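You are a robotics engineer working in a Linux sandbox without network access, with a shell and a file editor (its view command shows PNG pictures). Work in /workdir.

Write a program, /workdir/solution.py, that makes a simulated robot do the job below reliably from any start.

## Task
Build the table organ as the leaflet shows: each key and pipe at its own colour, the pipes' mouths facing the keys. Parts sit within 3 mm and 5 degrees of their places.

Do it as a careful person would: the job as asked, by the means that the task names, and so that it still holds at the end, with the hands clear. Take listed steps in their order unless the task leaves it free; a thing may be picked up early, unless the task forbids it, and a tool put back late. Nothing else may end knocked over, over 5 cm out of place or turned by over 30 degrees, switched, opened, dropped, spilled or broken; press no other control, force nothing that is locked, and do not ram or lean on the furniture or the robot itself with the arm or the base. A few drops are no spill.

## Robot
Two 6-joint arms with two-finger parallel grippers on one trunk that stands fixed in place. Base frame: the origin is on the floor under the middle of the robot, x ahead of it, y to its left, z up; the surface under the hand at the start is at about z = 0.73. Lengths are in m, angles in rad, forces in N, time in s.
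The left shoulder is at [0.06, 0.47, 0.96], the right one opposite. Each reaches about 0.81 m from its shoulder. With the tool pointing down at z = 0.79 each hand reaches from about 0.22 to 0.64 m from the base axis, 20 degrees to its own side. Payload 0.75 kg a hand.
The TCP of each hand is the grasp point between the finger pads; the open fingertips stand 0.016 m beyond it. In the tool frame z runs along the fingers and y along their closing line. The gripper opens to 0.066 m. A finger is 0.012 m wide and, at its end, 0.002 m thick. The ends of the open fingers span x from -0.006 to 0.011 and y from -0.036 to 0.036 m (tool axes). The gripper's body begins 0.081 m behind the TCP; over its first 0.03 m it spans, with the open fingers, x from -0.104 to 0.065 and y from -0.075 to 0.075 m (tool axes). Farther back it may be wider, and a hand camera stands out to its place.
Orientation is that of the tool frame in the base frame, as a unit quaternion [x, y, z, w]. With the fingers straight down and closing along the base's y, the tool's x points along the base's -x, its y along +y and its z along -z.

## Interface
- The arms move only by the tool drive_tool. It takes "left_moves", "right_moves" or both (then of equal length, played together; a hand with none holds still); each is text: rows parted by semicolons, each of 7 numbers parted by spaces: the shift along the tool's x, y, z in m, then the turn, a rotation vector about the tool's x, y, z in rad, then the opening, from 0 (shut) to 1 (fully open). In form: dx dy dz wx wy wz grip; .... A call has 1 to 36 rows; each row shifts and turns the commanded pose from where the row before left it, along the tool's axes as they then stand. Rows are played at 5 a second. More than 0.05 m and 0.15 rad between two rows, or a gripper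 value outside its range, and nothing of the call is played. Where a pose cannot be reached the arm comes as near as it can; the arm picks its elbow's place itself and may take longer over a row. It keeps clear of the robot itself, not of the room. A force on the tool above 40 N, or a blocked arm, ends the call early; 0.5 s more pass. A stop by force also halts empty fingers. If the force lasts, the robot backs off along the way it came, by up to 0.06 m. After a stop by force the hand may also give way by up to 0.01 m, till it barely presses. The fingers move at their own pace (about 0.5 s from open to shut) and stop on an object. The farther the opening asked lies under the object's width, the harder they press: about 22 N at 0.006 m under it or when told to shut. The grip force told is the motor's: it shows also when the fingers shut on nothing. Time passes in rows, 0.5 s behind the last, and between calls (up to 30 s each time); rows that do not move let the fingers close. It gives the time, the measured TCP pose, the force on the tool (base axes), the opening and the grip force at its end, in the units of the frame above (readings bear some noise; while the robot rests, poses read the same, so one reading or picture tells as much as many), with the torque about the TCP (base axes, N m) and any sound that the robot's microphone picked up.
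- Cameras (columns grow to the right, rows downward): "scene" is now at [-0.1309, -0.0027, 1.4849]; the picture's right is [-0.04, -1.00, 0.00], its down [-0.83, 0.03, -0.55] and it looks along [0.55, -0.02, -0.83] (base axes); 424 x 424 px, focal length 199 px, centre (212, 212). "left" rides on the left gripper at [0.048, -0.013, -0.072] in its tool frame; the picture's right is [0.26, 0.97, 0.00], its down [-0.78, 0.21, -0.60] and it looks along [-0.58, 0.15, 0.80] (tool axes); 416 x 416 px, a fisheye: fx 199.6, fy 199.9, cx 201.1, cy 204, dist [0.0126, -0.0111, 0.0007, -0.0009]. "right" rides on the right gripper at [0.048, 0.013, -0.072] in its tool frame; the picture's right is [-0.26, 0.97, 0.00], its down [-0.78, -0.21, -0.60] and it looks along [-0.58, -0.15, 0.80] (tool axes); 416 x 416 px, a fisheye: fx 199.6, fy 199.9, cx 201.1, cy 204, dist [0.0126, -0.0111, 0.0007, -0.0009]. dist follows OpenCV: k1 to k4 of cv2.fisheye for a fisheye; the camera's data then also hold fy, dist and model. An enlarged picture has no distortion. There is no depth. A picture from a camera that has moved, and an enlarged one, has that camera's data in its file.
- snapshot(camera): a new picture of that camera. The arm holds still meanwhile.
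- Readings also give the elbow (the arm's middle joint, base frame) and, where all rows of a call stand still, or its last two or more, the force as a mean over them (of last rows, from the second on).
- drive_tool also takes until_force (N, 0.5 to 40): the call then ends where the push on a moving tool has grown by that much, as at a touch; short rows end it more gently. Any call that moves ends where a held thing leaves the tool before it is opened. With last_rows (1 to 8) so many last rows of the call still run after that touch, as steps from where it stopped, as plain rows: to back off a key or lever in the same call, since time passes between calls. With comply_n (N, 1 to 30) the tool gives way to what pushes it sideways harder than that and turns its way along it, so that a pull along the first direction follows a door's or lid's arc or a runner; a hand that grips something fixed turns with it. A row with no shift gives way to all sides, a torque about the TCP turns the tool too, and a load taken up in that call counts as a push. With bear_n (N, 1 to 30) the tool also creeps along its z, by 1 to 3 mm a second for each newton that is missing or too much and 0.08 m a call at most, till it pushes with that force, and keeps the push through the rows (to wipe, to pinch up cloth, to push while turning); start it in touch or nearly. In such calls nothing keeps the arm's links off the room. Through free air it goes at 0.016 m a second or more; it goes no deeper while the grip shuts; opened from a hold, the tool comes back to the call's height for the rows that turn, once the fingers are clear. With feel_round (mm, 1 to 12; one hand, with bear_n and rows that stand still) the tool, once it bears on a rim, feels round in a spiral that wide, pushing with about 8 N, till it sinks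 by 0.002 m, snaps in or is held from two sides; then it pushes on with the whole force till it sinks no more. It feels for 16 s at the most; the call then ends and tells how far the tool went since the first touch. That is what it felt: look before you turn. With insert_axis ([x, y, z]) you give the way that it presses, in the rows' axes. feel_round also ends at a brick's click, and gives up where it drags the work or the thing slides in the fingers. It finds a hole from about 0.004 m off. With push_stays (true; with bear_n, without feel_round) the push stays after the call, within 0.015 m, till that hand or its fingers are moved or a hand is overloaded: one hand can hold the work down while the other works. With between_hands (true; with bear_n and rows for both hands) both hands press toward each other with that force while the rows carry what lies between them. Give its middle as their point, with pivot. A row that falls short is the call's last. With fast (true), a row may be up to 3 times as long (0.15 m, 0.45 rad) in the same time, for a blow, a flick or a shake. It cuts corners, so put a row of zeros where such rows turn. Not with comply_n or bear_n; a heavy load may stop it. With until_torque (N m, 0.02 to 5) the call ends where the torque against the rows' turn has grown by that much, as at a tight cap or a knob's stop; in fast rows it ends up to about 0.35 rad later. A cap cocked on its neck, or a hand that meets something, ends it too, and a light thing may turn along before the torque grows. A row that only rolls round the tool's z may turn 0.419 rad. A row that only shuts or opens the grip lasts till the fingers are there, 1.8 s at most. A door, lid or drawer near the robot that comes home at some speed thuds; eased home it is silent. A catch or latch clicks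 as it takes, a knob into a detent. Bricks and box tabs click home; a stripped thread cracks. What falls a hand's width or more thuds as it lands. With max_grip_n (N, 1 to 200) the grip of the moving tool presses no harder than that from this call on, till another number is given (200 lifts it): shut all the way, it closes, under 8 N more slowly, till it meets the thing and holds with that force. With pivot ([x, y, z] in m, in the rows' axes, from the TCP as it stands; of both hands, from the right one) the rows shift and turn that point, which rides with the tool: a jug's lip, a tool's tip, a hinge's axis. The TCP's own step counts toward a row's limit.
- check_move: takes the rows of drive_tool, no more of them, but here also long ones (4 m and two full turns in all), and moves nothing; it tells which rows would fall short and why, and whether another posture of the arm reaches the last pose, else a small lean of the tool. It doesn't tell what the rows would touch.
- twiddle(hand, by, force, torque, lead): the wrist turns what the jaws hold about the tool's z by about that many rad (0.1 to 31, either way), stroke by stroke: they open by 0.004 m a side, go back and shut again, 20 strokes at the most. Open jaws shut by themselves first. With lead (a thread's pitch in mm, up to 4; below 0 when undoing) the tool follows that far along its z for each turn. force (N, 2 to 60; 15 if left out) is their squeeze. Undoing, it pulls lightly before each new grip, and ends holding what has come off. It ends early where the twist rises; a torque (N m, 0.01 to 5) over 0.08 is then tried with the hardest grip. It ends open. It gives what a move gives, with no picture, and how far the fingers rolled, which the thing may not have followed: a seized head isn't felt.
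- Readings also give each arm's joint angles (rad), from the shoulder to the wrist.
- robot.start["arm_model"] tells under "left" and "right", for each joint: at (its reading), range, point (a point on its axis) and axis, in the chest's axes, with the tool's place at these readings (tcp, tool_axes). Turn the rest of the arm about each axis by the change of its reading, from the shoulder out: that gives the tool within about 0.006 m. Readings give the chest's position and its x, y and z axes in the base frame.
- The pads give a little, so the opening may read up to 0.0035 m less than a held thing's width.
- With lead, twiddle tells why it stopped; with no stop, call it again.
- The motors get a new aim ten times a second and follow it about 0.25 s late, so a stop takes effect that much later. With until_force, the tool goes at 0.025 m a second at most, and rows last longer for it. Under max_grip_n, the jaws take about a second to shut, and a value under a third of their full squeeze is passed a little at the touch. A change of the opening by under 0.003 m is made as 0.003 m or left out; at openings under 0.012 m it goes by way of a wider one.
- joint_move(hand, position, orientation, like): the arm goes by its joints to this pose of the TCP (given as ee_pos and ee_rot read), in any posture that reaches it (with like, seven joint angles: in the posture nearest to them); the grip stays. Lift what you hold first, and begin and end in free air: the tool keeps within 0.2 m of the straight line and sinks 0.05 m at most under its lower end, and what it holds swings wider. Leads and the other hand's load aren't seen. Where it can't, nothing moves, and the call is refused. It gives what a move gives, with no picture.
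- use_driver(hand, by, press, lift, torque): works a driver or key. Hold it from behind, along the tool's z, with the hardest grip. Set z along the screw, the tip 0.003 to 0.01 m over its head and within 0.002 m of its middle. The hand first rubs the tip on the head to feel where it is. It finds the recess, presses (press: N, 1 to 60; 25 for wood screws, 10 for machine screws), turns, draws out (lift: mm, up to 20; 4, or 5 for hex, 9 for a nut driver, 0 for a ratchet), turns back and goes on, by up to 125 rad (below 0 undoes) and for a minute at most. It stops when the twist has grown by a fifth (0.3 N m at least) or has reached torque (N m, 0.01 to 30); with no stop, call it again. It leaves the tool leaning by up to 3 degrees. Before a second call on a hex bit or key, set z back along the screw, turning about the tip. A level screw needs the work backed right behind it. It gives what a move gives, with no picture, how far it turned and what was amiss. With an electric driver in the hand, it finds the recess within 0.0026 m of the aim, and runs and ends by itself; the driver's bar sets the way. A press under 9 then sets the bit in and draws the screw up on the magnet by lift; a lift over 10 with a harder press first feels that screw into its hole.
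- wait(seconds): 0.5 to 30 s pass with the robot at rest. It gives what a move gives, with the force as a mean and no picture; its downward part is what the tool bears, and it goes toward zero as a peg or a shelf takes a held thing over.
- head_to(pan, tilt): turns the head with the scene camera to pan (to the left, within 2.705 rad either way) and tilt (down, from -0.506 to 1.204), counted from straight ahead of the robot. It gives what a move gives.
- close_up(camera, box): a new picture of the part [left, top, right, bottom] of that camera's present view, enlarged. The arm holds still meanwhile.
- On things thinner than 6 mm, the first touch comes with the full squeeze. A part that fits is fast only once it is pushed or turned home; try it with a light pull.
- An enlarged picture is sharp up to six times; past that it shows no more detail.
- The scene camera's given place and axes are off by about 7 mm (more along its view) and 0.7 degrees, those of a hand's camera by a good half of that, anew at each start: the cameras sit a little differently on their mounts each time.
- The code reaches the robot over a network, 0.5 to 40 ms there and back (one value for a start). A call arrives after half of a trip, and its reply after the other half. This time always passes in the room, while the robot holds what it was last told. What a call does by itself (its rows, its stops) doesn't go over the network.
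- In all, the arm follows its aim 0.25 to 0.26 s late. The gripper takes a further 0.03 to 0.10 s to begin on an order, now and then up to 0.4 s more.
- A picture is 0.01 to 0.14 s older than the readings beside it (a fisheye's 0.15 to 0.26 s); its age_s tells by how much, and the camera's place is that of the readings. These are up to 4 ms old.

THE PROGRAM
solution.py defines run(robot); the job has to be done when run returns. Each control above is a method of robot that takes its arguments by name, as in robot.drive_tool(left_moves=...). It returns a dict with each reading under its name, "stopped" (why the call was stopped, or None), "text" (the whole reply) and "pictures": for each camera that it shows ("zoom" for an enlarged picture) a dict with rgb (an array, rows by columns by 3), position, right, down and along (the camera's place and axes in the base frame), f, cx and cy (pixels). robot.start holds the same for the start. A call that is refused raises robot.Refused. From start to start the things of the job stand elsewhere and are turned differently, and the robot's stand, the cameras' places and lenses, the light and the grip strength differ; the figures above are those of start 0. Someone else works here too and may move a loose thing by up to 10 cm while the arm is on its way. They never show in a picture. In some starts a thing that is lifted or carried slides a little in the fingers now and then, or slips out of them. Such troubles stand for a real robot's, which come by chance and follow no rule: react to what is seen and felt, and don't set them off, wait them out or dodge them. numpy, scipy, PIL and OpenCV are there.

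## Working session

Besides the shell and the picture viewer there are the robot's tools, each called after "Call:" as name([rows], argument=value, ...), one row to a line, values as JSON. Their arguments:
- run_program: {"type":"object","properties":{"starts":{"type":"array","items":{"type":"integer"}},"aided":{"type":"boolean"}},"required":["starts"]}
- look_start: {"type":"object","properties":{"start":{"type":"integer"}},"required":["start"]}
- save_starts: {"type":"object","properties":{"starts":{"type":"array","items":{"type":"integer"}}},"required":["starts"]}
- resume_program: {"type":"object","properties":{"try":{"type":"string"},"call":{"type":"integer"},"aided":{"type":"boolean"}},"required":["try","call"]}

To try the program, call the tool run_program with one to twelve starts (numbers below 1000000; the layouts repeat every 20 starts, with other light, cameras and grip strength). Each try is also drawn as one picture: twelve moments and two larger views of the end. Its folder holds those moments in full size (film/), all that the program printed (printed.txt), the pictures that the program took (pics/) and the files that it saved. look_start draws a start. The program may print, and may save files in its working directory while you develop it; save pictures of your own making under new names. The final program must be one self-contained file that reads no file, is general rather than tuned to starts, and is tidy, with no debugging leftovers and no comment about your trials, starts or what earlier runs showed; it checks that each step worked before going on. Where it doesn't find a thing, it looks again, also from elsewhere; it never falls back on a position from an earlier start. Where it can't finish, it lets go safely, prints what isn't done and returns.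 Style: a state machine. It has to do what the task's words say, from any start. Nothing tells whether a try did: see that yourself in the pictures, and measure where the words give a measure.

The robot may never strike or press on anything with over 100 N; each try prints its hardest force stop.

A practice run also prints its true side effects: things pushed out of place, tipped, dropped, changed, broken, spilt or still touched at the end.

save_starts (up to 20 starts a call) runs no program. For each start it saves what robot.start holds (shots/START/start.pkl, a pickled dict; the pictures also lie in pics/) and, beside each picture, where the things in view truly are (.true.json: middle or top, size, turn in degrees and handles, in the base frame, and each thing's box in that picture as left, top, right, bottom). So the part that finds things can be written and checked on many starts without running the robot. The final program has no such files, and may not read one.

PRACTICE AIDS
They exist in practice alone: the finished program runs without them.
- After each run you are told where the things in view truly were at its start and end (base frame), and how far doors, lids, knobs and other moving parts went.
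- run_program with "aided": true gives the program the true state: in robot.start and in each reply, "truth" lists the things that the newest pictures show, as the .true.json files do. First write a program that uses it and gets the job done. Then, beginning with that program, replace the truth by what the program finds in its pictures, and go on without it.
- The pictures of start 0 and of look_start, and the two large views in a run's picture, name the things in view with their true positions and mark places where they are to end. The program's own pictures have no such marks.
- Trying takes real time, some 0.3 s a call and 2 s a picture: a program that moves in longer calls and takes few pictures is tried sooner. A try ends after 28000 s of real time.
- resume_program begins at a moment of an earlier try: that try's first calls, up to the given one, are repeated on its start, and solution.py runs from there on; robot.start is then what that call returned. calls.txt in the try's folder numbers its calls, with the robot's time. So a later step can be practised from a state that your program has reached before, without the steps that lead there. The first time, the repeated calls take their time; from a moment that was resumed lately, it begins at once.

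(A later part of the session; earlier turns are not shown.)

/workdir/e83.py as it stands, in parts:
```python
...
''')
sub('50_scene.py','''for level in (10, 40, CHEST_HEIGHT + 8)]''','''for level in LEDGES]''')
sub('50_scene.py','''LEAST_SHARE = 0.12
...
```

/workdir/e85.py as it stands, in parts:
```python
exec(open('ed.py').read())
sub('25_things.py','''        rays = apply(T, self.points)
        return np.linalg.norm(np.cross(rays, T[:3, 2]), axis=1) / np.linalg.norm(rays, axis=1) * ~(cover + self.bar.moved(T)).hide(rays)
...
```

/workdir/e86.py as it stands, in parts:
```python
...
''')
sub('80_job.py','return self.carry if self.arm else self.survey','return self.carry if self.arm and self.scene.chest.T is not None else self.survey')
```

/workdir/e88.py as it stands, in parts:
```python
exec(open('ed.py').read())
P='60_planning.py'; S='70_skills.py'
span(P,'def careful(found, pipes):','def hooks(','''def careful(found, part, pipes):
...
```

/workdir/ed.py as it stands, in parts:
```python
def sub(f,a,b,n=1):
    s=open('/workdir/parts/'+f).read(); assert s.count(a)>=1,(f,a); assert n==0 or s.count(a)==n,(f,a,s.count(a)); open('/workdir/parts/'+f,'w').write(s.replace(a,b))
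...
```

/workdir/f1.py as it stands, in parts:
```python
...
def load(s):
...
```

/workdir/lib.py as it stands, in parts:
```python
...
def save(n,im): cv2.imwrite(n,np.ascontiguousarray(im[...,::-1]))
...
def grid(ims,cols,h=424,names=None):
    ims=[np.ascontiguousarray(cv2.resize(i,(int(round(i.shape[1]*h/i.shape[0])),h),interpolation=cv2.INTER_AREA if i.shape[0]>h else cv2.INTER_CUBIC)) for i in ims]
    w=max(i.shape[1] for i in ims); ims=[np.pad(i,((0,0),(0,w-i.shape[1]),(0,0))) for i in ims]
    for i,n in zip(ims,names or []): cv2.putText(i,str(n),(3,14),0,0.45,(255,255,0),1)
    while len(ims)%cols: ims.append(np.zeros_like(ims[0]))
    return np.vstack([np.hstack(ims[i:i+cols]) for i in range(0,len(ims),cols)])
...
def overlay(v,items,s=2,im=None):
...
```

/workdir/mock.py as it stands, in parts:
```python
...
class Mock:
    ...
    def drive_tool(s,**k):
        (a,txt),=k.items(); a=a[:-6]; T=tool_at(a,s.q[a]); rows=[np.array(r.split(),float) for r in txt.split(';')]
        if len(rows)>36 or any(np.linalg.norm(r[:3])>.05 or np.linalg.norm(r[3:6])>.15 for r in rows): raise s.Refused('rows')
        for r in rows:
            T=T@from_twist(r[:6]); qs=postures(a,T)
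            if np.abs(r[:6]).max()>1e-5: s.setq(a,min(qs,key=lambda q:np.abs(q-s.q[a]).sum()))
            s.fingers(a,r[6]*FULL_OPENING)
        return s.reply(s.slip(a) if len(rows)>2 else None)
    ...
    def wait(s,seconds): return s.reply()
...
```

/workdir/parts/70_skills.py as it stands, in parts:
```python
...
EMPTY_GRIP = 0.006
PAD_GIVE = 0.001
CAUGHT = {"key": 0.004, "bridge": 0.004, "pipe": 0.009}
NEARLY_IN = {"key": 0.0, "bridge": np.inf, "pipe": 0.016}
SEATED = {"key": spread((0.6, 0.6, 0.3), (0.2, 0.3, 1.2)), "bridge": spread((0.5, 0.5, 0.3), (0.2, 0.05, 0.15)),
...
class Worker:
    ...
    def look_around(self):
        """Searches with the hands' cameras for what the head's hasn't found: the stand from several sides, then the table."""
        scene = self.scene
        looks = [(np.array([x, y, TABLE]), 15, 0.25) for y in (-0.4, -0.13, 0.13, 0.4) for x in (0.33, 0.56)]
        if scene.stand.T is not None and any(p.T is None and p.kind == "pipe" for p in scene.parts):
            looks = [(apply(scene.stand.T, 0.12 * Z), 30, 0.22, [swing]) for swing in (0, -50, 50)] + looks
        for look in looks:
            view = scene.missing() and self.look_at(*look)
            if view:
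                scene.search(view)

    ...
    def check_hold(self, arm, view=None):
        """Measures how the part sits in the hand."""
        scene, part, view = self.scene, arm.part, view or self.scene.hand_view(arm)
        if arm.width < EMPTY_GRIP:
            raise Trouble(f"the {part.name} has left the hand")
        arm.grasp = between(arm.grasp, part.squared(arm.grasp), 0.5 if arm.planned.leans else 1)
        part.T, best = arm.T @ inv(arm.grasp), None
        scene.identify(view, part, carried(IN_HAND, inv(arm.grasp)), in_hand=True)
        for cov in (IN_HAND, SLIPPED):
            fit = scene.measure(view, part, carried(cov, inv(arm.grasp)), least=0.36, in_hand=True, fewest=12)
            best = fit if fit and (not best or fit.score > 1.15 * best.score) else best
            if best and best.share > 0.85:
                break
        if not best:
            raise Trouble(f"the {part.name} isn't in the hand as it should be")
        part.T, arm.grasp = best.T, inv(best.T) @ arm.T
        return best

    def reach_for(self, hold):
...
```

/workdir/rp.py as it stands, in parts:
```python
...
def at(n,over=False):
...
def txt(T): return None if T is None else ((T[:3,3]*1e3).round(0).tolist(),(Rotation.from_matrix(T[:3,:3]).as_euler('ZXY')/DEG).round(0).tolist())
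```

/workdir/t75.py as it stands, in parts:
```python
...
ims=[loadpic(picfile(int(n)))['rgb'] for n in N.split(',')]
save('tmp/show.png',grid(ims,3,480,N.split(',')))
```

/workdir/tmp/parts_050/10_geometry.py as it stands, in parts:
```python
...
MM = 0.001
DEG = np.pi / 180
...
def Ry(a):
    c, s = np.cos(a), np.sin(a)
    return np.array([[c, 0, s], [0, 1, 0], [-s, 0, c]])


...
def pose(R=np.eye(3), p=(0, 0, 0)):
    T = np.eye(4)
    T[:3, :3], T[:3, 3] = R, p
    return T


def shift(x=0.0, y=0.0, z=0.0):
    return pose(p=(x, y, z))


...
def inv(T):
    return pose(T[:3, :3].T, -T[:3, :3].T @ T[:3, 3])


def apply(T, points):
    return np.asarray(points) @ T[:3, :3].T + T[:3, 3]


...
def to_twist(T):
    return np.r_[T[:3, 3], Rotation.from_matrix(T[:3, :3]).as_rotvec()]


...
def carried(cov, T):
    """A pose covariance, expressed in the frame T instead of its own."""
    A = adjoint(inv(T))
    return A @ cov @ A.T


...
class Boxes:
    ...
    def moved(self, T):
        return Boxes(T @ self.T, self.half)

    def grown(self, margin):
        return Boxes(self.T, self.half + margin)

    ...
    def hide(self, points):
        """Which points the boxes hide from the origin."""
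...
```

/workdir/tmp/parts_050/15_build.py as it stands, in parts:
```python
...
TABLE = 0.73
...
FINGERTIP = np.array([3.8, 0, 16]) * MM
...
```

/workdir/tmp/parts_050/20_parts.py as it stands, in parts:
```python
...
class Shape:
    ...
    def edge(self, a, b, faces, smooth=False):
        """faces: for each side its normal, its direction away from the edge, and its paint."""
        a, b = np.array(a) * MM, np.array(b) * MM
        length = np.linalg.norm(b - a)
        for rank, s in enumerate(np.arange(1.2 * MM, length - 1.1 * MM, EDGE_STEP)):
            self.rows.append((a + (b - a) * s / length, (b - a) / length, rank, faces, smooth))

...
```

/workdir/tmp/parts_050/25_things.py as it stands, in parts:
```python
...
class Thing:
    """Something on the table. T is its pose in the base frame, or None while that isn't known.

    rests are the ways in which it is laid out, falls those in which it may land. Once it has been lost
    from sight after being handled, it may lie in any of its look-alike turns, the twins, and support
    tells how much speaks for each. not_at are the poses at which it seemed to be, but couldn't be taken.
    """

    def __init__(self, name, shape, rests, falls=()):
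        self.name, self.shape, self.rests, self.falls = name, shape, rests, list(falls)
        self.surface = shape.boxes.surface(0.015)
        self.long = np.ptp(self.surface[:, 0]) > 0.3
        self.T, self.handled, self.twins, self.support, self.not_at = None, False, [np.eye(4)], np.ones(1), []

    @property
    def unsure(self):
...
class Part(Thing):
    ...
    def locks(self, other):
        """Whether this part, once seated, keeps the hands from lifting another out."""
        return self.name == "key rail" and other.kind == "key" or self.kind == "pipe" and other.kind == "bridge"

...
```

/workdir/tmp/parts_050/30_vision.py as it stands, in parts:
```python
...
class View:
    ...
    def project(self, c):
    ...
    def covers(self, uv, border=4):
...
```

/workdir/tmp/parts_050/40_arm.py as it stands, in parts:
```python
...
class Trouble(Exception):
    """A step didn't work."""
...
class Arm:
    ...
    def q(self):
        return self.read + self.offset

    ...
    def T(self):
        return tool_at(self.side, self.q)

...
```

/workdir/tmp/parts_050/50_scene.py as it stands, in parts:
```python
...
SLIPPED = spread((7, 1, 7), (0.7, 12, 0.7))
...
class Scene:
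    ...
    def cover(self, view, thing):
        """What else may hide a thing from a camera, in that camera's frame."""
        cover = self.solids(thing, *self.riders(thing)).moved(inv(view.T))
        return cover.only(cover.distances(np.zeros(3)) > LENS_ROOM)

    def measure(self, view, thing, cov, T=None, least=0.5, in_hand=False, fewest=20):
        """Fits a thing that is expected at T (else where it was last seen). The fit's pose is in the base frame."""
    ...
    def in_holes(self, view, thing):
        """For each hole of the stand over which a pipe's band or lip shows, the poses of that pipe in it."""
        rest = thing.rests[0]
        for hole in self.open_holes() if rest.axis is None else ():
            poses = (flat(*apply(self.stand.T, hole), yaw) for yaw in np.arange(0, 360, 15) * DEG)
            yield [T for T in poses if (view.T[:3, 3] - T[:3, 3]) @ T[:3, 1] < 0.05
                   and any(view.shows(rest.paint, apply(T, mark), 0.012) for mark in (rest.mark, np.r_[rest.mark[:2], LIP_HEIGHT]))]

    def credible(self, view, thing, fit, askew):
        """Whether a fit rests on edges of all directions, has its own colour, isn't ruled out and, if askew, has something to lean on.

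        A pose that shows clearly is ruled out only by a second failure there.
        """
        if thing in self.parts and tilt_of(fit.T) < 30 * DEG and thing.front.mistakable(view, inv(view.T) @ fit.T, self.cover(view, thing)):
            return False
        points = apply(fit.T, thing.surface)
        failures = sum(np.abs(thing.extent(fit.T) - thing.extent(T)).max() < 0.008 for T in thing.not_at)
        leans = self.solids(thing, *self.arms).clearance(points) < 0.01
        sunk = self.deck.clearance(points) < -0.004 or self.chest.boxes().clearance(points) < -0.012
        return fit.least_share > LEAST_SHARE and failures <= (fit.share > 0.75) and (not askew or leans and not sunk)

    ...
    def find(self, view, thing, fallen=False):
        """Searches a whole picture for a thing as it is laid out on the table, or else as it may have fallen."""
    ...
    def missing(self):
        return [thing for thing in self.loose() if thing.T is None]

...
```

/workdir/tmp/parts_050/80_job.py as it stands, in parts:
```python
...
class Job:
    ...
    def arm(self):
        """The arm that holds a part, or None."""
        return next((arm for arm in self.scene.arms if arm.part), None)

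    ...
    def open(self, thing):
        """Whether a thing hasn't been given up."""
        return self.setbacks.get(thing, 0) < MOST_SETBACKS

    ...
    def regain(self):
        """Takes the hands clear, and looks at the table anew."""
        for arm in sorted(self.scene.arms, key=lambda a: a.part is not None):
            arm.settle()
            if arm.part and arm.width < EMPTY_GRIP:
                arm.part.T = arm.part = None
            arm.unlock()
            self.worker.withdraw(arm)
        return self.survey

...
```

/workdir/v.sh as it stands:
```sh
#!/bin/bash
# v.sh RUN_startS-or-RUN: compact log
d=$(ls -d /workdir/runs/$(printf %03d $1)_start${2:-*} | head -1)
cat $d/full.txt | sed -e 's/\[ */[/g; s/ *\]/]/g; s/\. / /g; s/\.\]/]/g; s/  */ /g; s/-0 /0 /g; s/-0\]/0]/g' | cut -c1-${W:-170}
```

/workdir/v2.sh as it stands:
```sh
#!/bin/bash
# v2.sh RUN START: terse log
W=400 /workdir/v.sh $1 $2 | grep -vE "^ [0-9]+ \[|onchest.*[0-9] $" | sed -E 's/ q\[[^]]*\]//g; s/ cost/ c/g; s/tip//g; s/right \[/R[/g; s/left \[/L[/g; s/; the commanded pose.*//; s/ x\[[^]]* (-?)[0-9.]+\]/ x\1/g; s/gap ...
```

```bash
cd /workdir && cp -r parts tmp/parts_051 && cat > e89.py <<'E'
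exec(open('ed.py').read())
S='70_skills.py'; C='50_scene.py'; J='80_job.py'; T='25_things.py'
sub(S,'''        if not best:
            raise Trouble(f"the {part.name} isn't in the hand as it should be")
        part.T, arm.grasp = best.T, inv(best.T) @ arm.T
        return best
''','''        if not best or best.share < 0.5:
            best = self.find_swung(arm, view) or best
        if not best:
            raise Trouble(f"the {part.name} isn't in the hand as it should be")
        part.T, arm.grasp = best.T, inv(best.T) @ arm.T
        return best

    def find_swung(self, arm, view):
        """The fit of a held part that has swung far round the line between the fingertips, or None."""
        tips = [shift(*FINGERTIP) @ pose(Ry(angle)) @ shift(*-FINGERTIP) @ inv(arm.grasp) for angle in SWINGS]
        fits = (self.scene.measure(view, arm.part, carried(SLIPPED, T), arm.T @ T, 0.7, in_hand=True, fewest=60) for T in tips)
        return max(filter(None, fits), key=lambda fit: fit.score, default=None)
'''.replace('tips = ','poses = ').replace('in tips','in poses'))
sub(S,"PAD_GIVE = 0.001\n","PAD_GIVE = 0.001\nSWINGS = np.arange(-120, 121, 20) * DEG\n")
sub(S,'''        """Searches with the hands' cameras for what the head's hasn't found: the stand from several sides, then the table."""
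        scene = self.scene
        looks = [(np.array([x, y, TABLE]), 15, 0.25) for y in (-0.4, -0.13, 0.13, 0.4) for x in (0.33, 0.56)]
''','''        """Searches with the hands' cameras for what the head's hasn't found: the stand, then the table, first where a thing was lost."""
        scene = self.scene
        lost = [thing.lost_at for thing in scene.missing() if thing.lost_at is not None]
        looks = [(np.array([x, y, TABLE]), 15, 0.25) for y in (-0.4, -0.13, 0.13, 0.4) for x in (0.33, 0.56)]
        looks.sort(key=lambda look: min((np.linalg.norm(look[0] - place) for place in lost), default=0))
''')
sub(T,'''    tells how much speaks for each. not_at are the poses at which it seemed to be, but couldn't be taken.
''','''    tells how much speaks for each. not_at are the poses at which it seemed to be, but couldn't be taken.
    lost_at is where it last left a hand.
''')
sub(T,'''        self.T, self.handled, self.twins, self.support, self.not_at = None, False, [np.eye(4)], np.ones(1), []
''','''        self.T, self.handled, self.twins, self.support = None, False, [np.eye(4)], np.ones(1)
        self.not_at, self.lost_at = [], None
''')
sub(J,'''                arm.part.T = arm.part = None
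''','''                arm.part.lost_at = arm.T[:3, 3]
                arm.part.T = arm.part = None
''')
sub(C,'''        A pose that shows clearly is ruled out only by a second failure there.
        """
''','''        A pose that shows clearly is ruled out only by a second failure there. One behind the deck's edge may be that edge.
        """
''')
sub(C,'''        points = apply(fit.T, thing.surface)
        failures =''','''        points = apply(fit.T, thing.surface)
        if self.deck.grown(0.008).moved(inv(view.T)).hide(apply(inv(view.T), points)).all():
            return False
        failures =''')
E
python e89.py && ./build.sh dev/debug.py dev/todo.py && cat > t83.py <<'E'
exec(open('rp.py').read())
for n in (899,905,921):
    w,v=at(n); sc=w.scene; a=sc.arms[0]; p=[q for q in sc.parts if q.name=='red pipe'][0]
    f=[f for f in L['fits'] if f['pic']==n][0]; a.part=p; a.width=0.025; a.grasp=inv(f['T0'])@inv(a.mount); a.planned=p.square[0]; g=a.grasp.copy()
    b=w.check_hold(a,v); print(n,b.share,b.found,(to_twist(inv(g)@a.grasp)/np.r_[[MM]*3,[DEG]*3]).round(0))
for n in (105,571,601,631,664,695,727,758,767,771,784,799):
    w,v=at(n); sc=w.scene; p=[q for q in sc.parts if q.name=='key rail'][0]; p.T=None; p.handled=True; p.seat=None
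    for a in sc.arms: a.width=0.03
    f=sc.find(v,p,True); print(n,f and (txt(f.T),round(f.share,2),f.found))
E
python t83.py 51.358 2>&1 | cut -c1-200
```

```text
899 0.9 171 [  8.   0.   1.   1. -37.  -0.]
905 0.7473684210526316 142 [ 13.  -0.   5.   0. -68.   0.]
921 0.9922480620155039 128 [  15.    0.   13.   -0. -106.    1.]
105 None
571 (([197.0, -295.0, 768.0], [-89.0, 1.0, 178.0]), 0.85, 41)
601 (([168.0, -344.0, 731.0], [-90.0, -0.0, -0.0]), 1.0, 41)
631 (([197.0, -297.0, 767.0], [91.0, -1.0, -179.0]), 0.9, 38)
664 (([168.0, -343.0, 730.0], [-90.0, -0.0, -0.0]), 1.0, 41)
695 None
727 None
758 None
767 None
771 (([202.0, -143.0, 732.0], [-90.0, -0.0, 0.0]), 0.94, 65)
784 (([198.0, -231.0, 766.0], [-90.0, 1.0, -180.0]), 0.68, 72)
799 None
```

```bash
cd /workdir && cat > t84.py <<'E'
exec(open('rp.py').read())
ims=[];names=[]
for n in (571,601,771,784):
    w,v=at(n); sc=w.scene; p=[q for q in sc.parts if q.name=='key rail'][0]; p.T=None; p.handled=True; p.seat=None
    for a in sc.arms: a.width=0.03
    f=sc.find(v,p,True); eye=inv(v.T); pts=apply(eye@f.T,p.surface)
    print(n,'cam',(v.T[:3,3]*1e3).round(0),'hidden',[sc.deck.grown(g).moved(eye).hide(pts).mean().round(2) for g in (0,0.008,0.015)],'covers',v.covers(v.project(pts)).mean().round(2),'all',sc.cover(v,p).hide(pts).mean().round(2),'sd',(np.sqrt(np.diag(f.cov))/np.r_[[MM]*3,[DEG]*3]).round(1))
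    im=overlay(v,[(p.shape,eye@f.T,sc.cover(v,p))],2)
    for z in (0.772,0.835):
        for u in v.project(apply(eye,apply(sc.deck.T[0],np.array([[sc.deck.half[0][0],y,z-sc.deck.T[0][2,3]] for y in np.arange(-.6,.6,.01)])))): cv2.circle(im,(int(u[0]*2),int(u[1]*2)),2,(255,255,0) if z<.8 else (255,0,0),-1)
    ims.append(im); names.append(str(n))
save('tmp/show.png',grid(ims,2,700,names))
E
python t84.py 51.358 2>&1 | cut -c1-200
```

```text
571 cam [ 241. -114.  928.] hidden [np.float64(0.02), np.float64(0.25), np.float64(0.49)] covers 0.69 all 0.02 sd [7.2 1.5 2.8 2.  1.4 0.5]
601 cam [ 239. -114.  928.] hidden [np.float64(0.73), np.float64(0.98), np.float64(1.0)] covers 0.77 all 0.73 sd [8.6 1.2 3.5 0.7 0.7 0.3]
771 cam [ 248. -235.  940.] hidden [np.float64(0.0), np.float64(0.23), np.float64(0.47)] covers 0.64 all 0.14 sd [8.7 0.7 1.9 0.6 0.7 0.3]
784 cam [ 290. -362.  833.] hidden [np.float64(0.0), np.float64(0.03), np.float64(0.06)] covers 0.66 all 0.0 sd [6.5 1.5 1.8 1.8 0.8 0.9]
```

View /workdir/tmp/show.png

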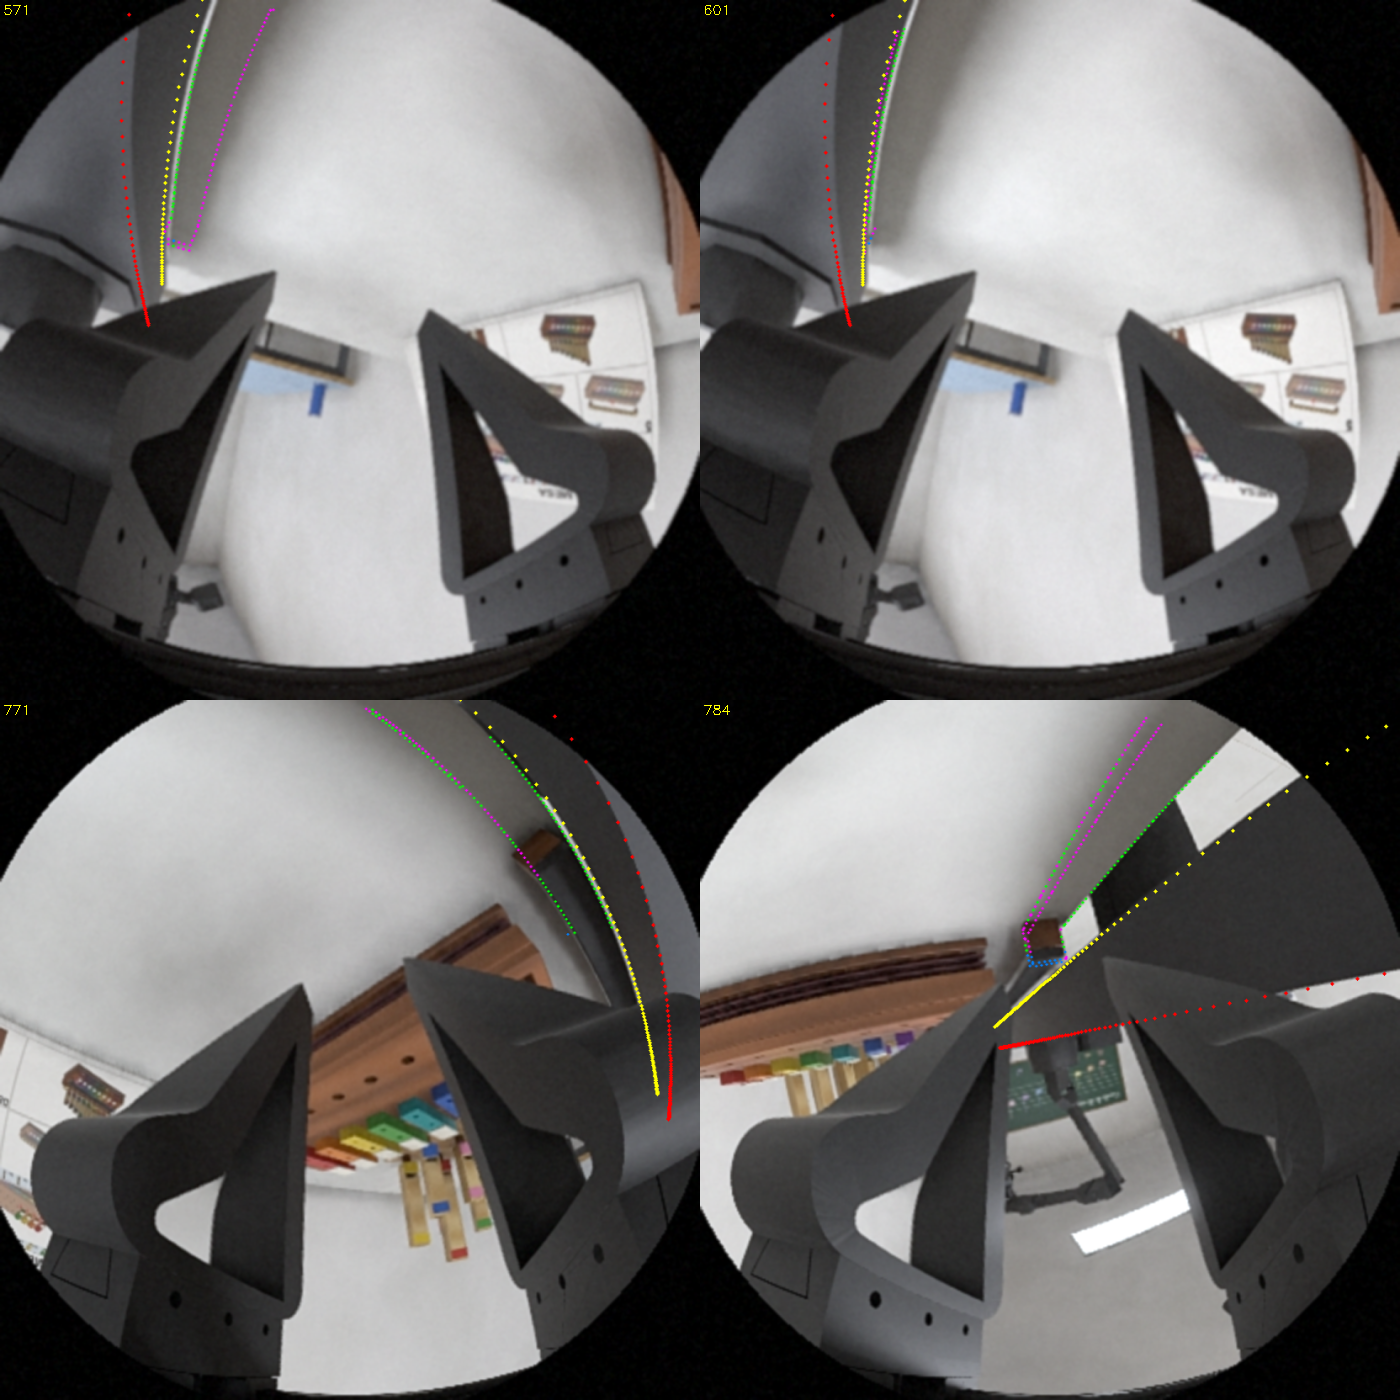

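```bash
cd /workdir && cat > e90.py <<'E'
exec(open('ed.py').read())
C='50_scene.py'
sub(C,''' One behind the deck's edge may be that edge.''',''' From near by, a long thing has to show an end.''')
sub(C,'''        points = apply(fit.T, thing.surface)
        if self.deck.grown(0.008).moved(inv(view.T)).hide(apply(inv(view.T), points)).all():
            return False
''','''        if thing.long and not view.from_afar and fit.cov[0, 0] > (4 * MM) ** 2:
            return False
        points = apply(fit.T, thing.surface)
''')
E
python e90.py && ./build.sh dev/debug.py dev/todo.py && python t83.py 51.358 2>&1 | cut -c1-200; grep -n "looked" runs/04[4-9]*/full.txt runs/05*/full.txt | cut -c1-110 | head -40
```

```text
899 0.9 171 [  8.   0.   1.   1. -37.  -0.]
905 0.7473684210526316 142 [ 13.  -0.   5.   0. -68.   0.]
921 0.9922480620155039 128 [  15.    0.   13.   -0. -106.    1.]
105 None
571 None
601 None
631 None
664 None
695 None
727 None
758 None
767 None
771 None
784 None
799 None
runs/044_start1110/full.txt:10:looked [81] missing []
runs/045_start258/full.txt:30:looked [226] missing ['pipe rack']
runs/045_start258/full.txt:184:looked [851] missing ['pipe rack']
runs/045_start258/full.txt:216:looked [916] missing ['pipe rack']
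runs/045_start258/full.txt:254:looked [979] missing ['pipe rack']
runs/045_start258/full.txt:289:looked [1042] missing ['pipe rack']
runs/045_start258/full.txt:314:looked [1107] missing ['pipe rack']
runs/045_start258/full.txt:346:looked [1170] missing ['pipe rack']
runs/045_start258/full.txt:380:looked [1236] missing ['pipe rack']
runs/045_start258/full.txt:404:looked [1299] missing ['pipe rack']
runs/045_start258/full.txt:409:looked [1360] missing ['pipe rack']
runs/045_start258/full.txt:415:looked [1423] missing ['pipe rack']
runs/045_start258/full.txt:418:looked [1485] missing ['pipe rack']
runs/045_start258/full.txt:421:looked [1548] missing ['pipe rack']
runs/045_start258/full.txt:426:looked [1609] missing ['pipe rack']
runs/045_start258/full.txt:431:looked [1669] missing ['pipe rack']
runs/045_start258/full.txt:434:looked [1729] missing ['pipe rack']
runs/046_start270/full.txt:5:looked [82] missing []
runs/047_start291/full.txt:28:looked [82] missing []
runs/048_start294/full.txt:228:looked [1044] missing []
runs/048_start294/full.txt:266:looked [1057] missing []
runs/048_start294/full.txt:318:looked [1077] missing []
runs/048_start294/full.txt:348:looked [1098] missing []
runs/048_start294/full.txt:376:looked [1119] missing []
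runs/048_start294/full.txt:394:looked [1140] missing []
runs/048_start294/full.txt:421:looked [1169] missing []
runs/049_start306/full.txt:8:looked [84] missing []
runs/050_start310/full.txt:4:looked [79] missing []
runs/051_start358/full.txt:32:looked [105] missing []
runs/051_start358/full.txt:146:looked [571] missing []
runs/051_start358/full.txt:170:looked [601] missing []
runs/051_start358/full.txt:193:looked [631] missing []
runs/051_start358/full.txt:217:looked [664] missing []
runs/051_start358/full.txt:242:looked [695] missing []
runs/051_start358/full.txt:272:looked [727] missing []
runs/051_start358/full.txt:293:looked [771] missing []
runs/051_start358/full.txt:323:looked [799] missing []
runs/051_start371/full.txt:21:looked [81] missing []
```

Call:
resume_program(try="051_start358", call=90)

```text
start 358: the program ran to its end; ended at 132 s after 0 calls; force stops 0; side effects: none; picture: runs/052_start358/film.png
truly, at the start (base frame, m): organ wind chest middle [0.529, -0.015, 0.769], turned -176.0 degrees; black key rail middle [0.215, 0.072, 0.748], turned -89.0 degrees; pipe rack board middle [0.302, -0.027, 0.75], turned -95.0 degrees; red organ key middle [0.549, -0.377, 0.738], turned 10.0 degrees; orange organ key middle [0.246, -0.388, 0.738], turned -117.0 degrees; yellow organ key middle [0.423, -0.531, 0.738], turned -125.0 degrees; green organ key middle [0.269, -0.292, 0.738], turned -134.0 degrees; teal organ key middle [0.313, -0.526, 0.738], turned 21.0 degrees; blue organ key middle [0.443, -0.394, 0.738], turned -73.0 degrees; purple organ key middle [0.392, -0.333, 0.738], turned 96.0 degrees; pink organ key middle [0.45, -0.236, 0.738], turned -125.0 degrees; red lipped organ pipe middle [0.548, 0.216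, 0.841], turned -57.0 degrees; orange lipped organ pipe middle [0.5, 0.322, 0.833], turned -79.0 degrees; yellow lipped organ pipe middle [0.573, 0.163, 0.825], turned -60.0 degrees; green lipped organ pipe middle [0.524, 0.268, 0.821], turned -45.0 degrees; teal lipped organ pipe middle [0.459, 0.239, 0.815], turned -71.0 degrees
truly, at the end (base frame, m): organ wind chest middle [0.529, -0.015, 0.769], turned -176.0 degrees; black key rail middle [0.195, 0.072, 0.748], turned -90.0 degrees; pipe rack board middle [0.302, -0.027, 0.75], turned -95.0 degrees; red organ key middle [0.549, -0.377, 0.738], turned 10.0 degrees; orange organ key middle [0.246, -0.388, 0.738], turned -117.0 degrees; yellow organ key middle [0.423, -0.531, 0.738], turned -125.0 degrees; green organ key middle [0.269, -0.292, 0.738], turned -134.0 degrees; teal organ key middle [0.313, -0.526, 0.738], turned 21.0 degrees; blue organ key middle [0.443, -0.394, 0.738], turned -73.0 degrees; purple organ key middle [0.392, -0.333, 0.738], turned 96.0 degrees; pink organ key middle [0.45, -0.236, 0.738], turned -125.0 degrees; red lipped organ pipe middle [0.548, 0.216, 0.841], turned -57.0 degrees; orange lipped organ pipe middle [0.5, 0.322, 0.833], turned -79.0 degrees; yellow lipped organ pipe middle [0.573, 0.163, 0.825], turned -60.0 degrees; green lipped organ pipe middle [0.524, 0.268, 0.821], turned -45.0 degrees; teal lipped organ pipe middle [0.459, 0.239, 0.815], turned -71.0 degrees
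Traceback (most recent call last):
KeyError: 'left'
```

```bash
cd /workdir && ls dev; cat dev/todo.py; cat build.sh; cat > dev/resume.py <<'E'

_run2=run
def run(robot):
    class R:
        def __getattr__(s,n): return getattr(robot,n)
    r=R(); st=dict(robot.start); st['pictures']={}
    robot.drive_tool(left_moves='0 0 0 0 0 0 1; 0 0 0 0 0 0 1; 0 0 0 0 0 0 1',right_moves='0 0 0 0 0 0 1; 0 0 0 0 0 0 1; 0 0 0 0 0 0 1')
    st.update({k:v for k,v in robot.wait(seconds=0.5).items() if k!='pictures'})
    for c in('scene','left','right'): st['pictures'][c]=robot.snapshot(camera=c)['pictures'][c]
    r.start=st; _run2(r)
TODO=[8]
E
./build.sh dev/debug.py dev/todo.py dev/resume.py
```

```text
debug.py
job1.py
todo.py
x1.py
x2.py
x3.py
TODO=range(18)
#!/bin/bash
# build.sh [extra files]
cd /workdir; python - "$@" <<'P'
import glob,sys
s='\n\n'.join(open(f).read().rstrip('\n')+'\n' for f in sorted(glob.glob('parts/*.py')))
for f in sys.argv[1:]: s+=open(f).read()
open('solution.py','w').write(s); compile(s,'solution.py','exec')
P
```

Call:
resume_program(try="051_start358", call=95)

```text
start 358: the program ran to its end; ended at 713 s after 474 calls; force stops 0; side effects: none; picture: runs/053_start358/film.png
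truly, at the start (base frame, m): organ wind chest middle [0.529, -0.015, 0.769], turned -176.0 degrees; black key rail middle [0.215, 0.072, 0.748], turned -89.0 degrees; pipe rack board middle [0.302, -0.027, 0.75], turned -95.0 degrees; red organ key middle [0.549, -0.377, 0.738], turned 10.0 degrees; orange organ key middle [0.246, -0.388, 0.738], turned -117.0 degrees; yellow organ key middle [0.423, -0.531, 0.738], turned -125.0 degrees; green organ key middle [0.269, -0.292, 0.738], turned -134.0 degrees; teal organ key middle [0.313, -0.526, 0.738], turned 21.0 degrees; blue organ key middle [0.443, -0.394, 0.738], turned -73.0 degrees; purple organ key middle [0.392, -0.333, 0.738], turned 96.0 degrees; pink organ key middle [0.45, -0.236, 0.738], turned -125.0 degrees; red lipped organ pipe middle [0.548, 0.216, 0.841], turned -57.0 degrees; orange lipped organ pipe middle [0.5, 0.322, 0.833], turned -79.0 degrees; yellow lipped organ pipe middle [0.573, 0.163, 0.825], turned -60.0 degrees; green lipped organ pipe middle [0.524, 0.268, 0.821], turned -45.0 degrees; teal lipped organ pipe middle [0.459, 0.239, 0.815], turned -71.0 degrees
truly, at the end (base frame, m): organ wind chest middle [0.432, -0.019, 0.769], turned 169.0 degrees; black key rail middle [0.195, 0.072, 0.748], turned -90.0 degrees; pipe rack board middle [0.302, 0.383, 0.75], turned 85.0 degrees; red organ key middle [0.549, -0.377, 0.738], turned 10.0 degrees; orange organ key middle [0.246, -0.388, 0.738], turned -117.0 degrees; yellow organ key middle [0.423, -0.531, 0.738], turned -125.0 degrees; green organ key middle [0.269, -0.292, 0.738], turned -134.0 degrees; teal organ key middle [0.313, -0.526, 0.738], turned 21.0 degrees; blue organ key middle [0.443, -0.394, 0.738], turned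 -73.0 degrees; purple organ key middle [0.392, -0.333, 0.738], turned 96.0 degrees; pink organ key middle [0.45, -0.236, 0.738], turned -125.0 degrees; red lipped organ pipe middle [0.548, 0.216, 0.841], turned -57.0 degrees; orange lipped organ pipe middle [0.5, 0.322, 0.833], turned -79.0 degrees; yellow lipped organ pipe middle [0.573, 0.163, 0.825], turned -60.0 degrees; green lipped organ pipe middle [0.524, 0.268, 0.821], turned -45.0 degrees; teal lipped organ pipe middle [0.459, 0.239, 0.815], turned -71.0 degrees
Setback: no hand can reach the key rail.
Setback: no hand can reach the key rail.
Setback: the key rail isn't where it was.
Setback: no hand can reach the key rail.
Setback: no hand can reach the key rail.
Setback: no hand can reach the key rail.
Setback: no hand can reach the key rail.
Setback: no hand can reach the key rail.
Not in place: red key, orange key, yellow key, green key, teal key, blue key, purple key, pink key, key rail, pipe rack, red pipe, orange pipe, yellow pipe, green pipe, teal pipe, blue pipe, purple pi
```

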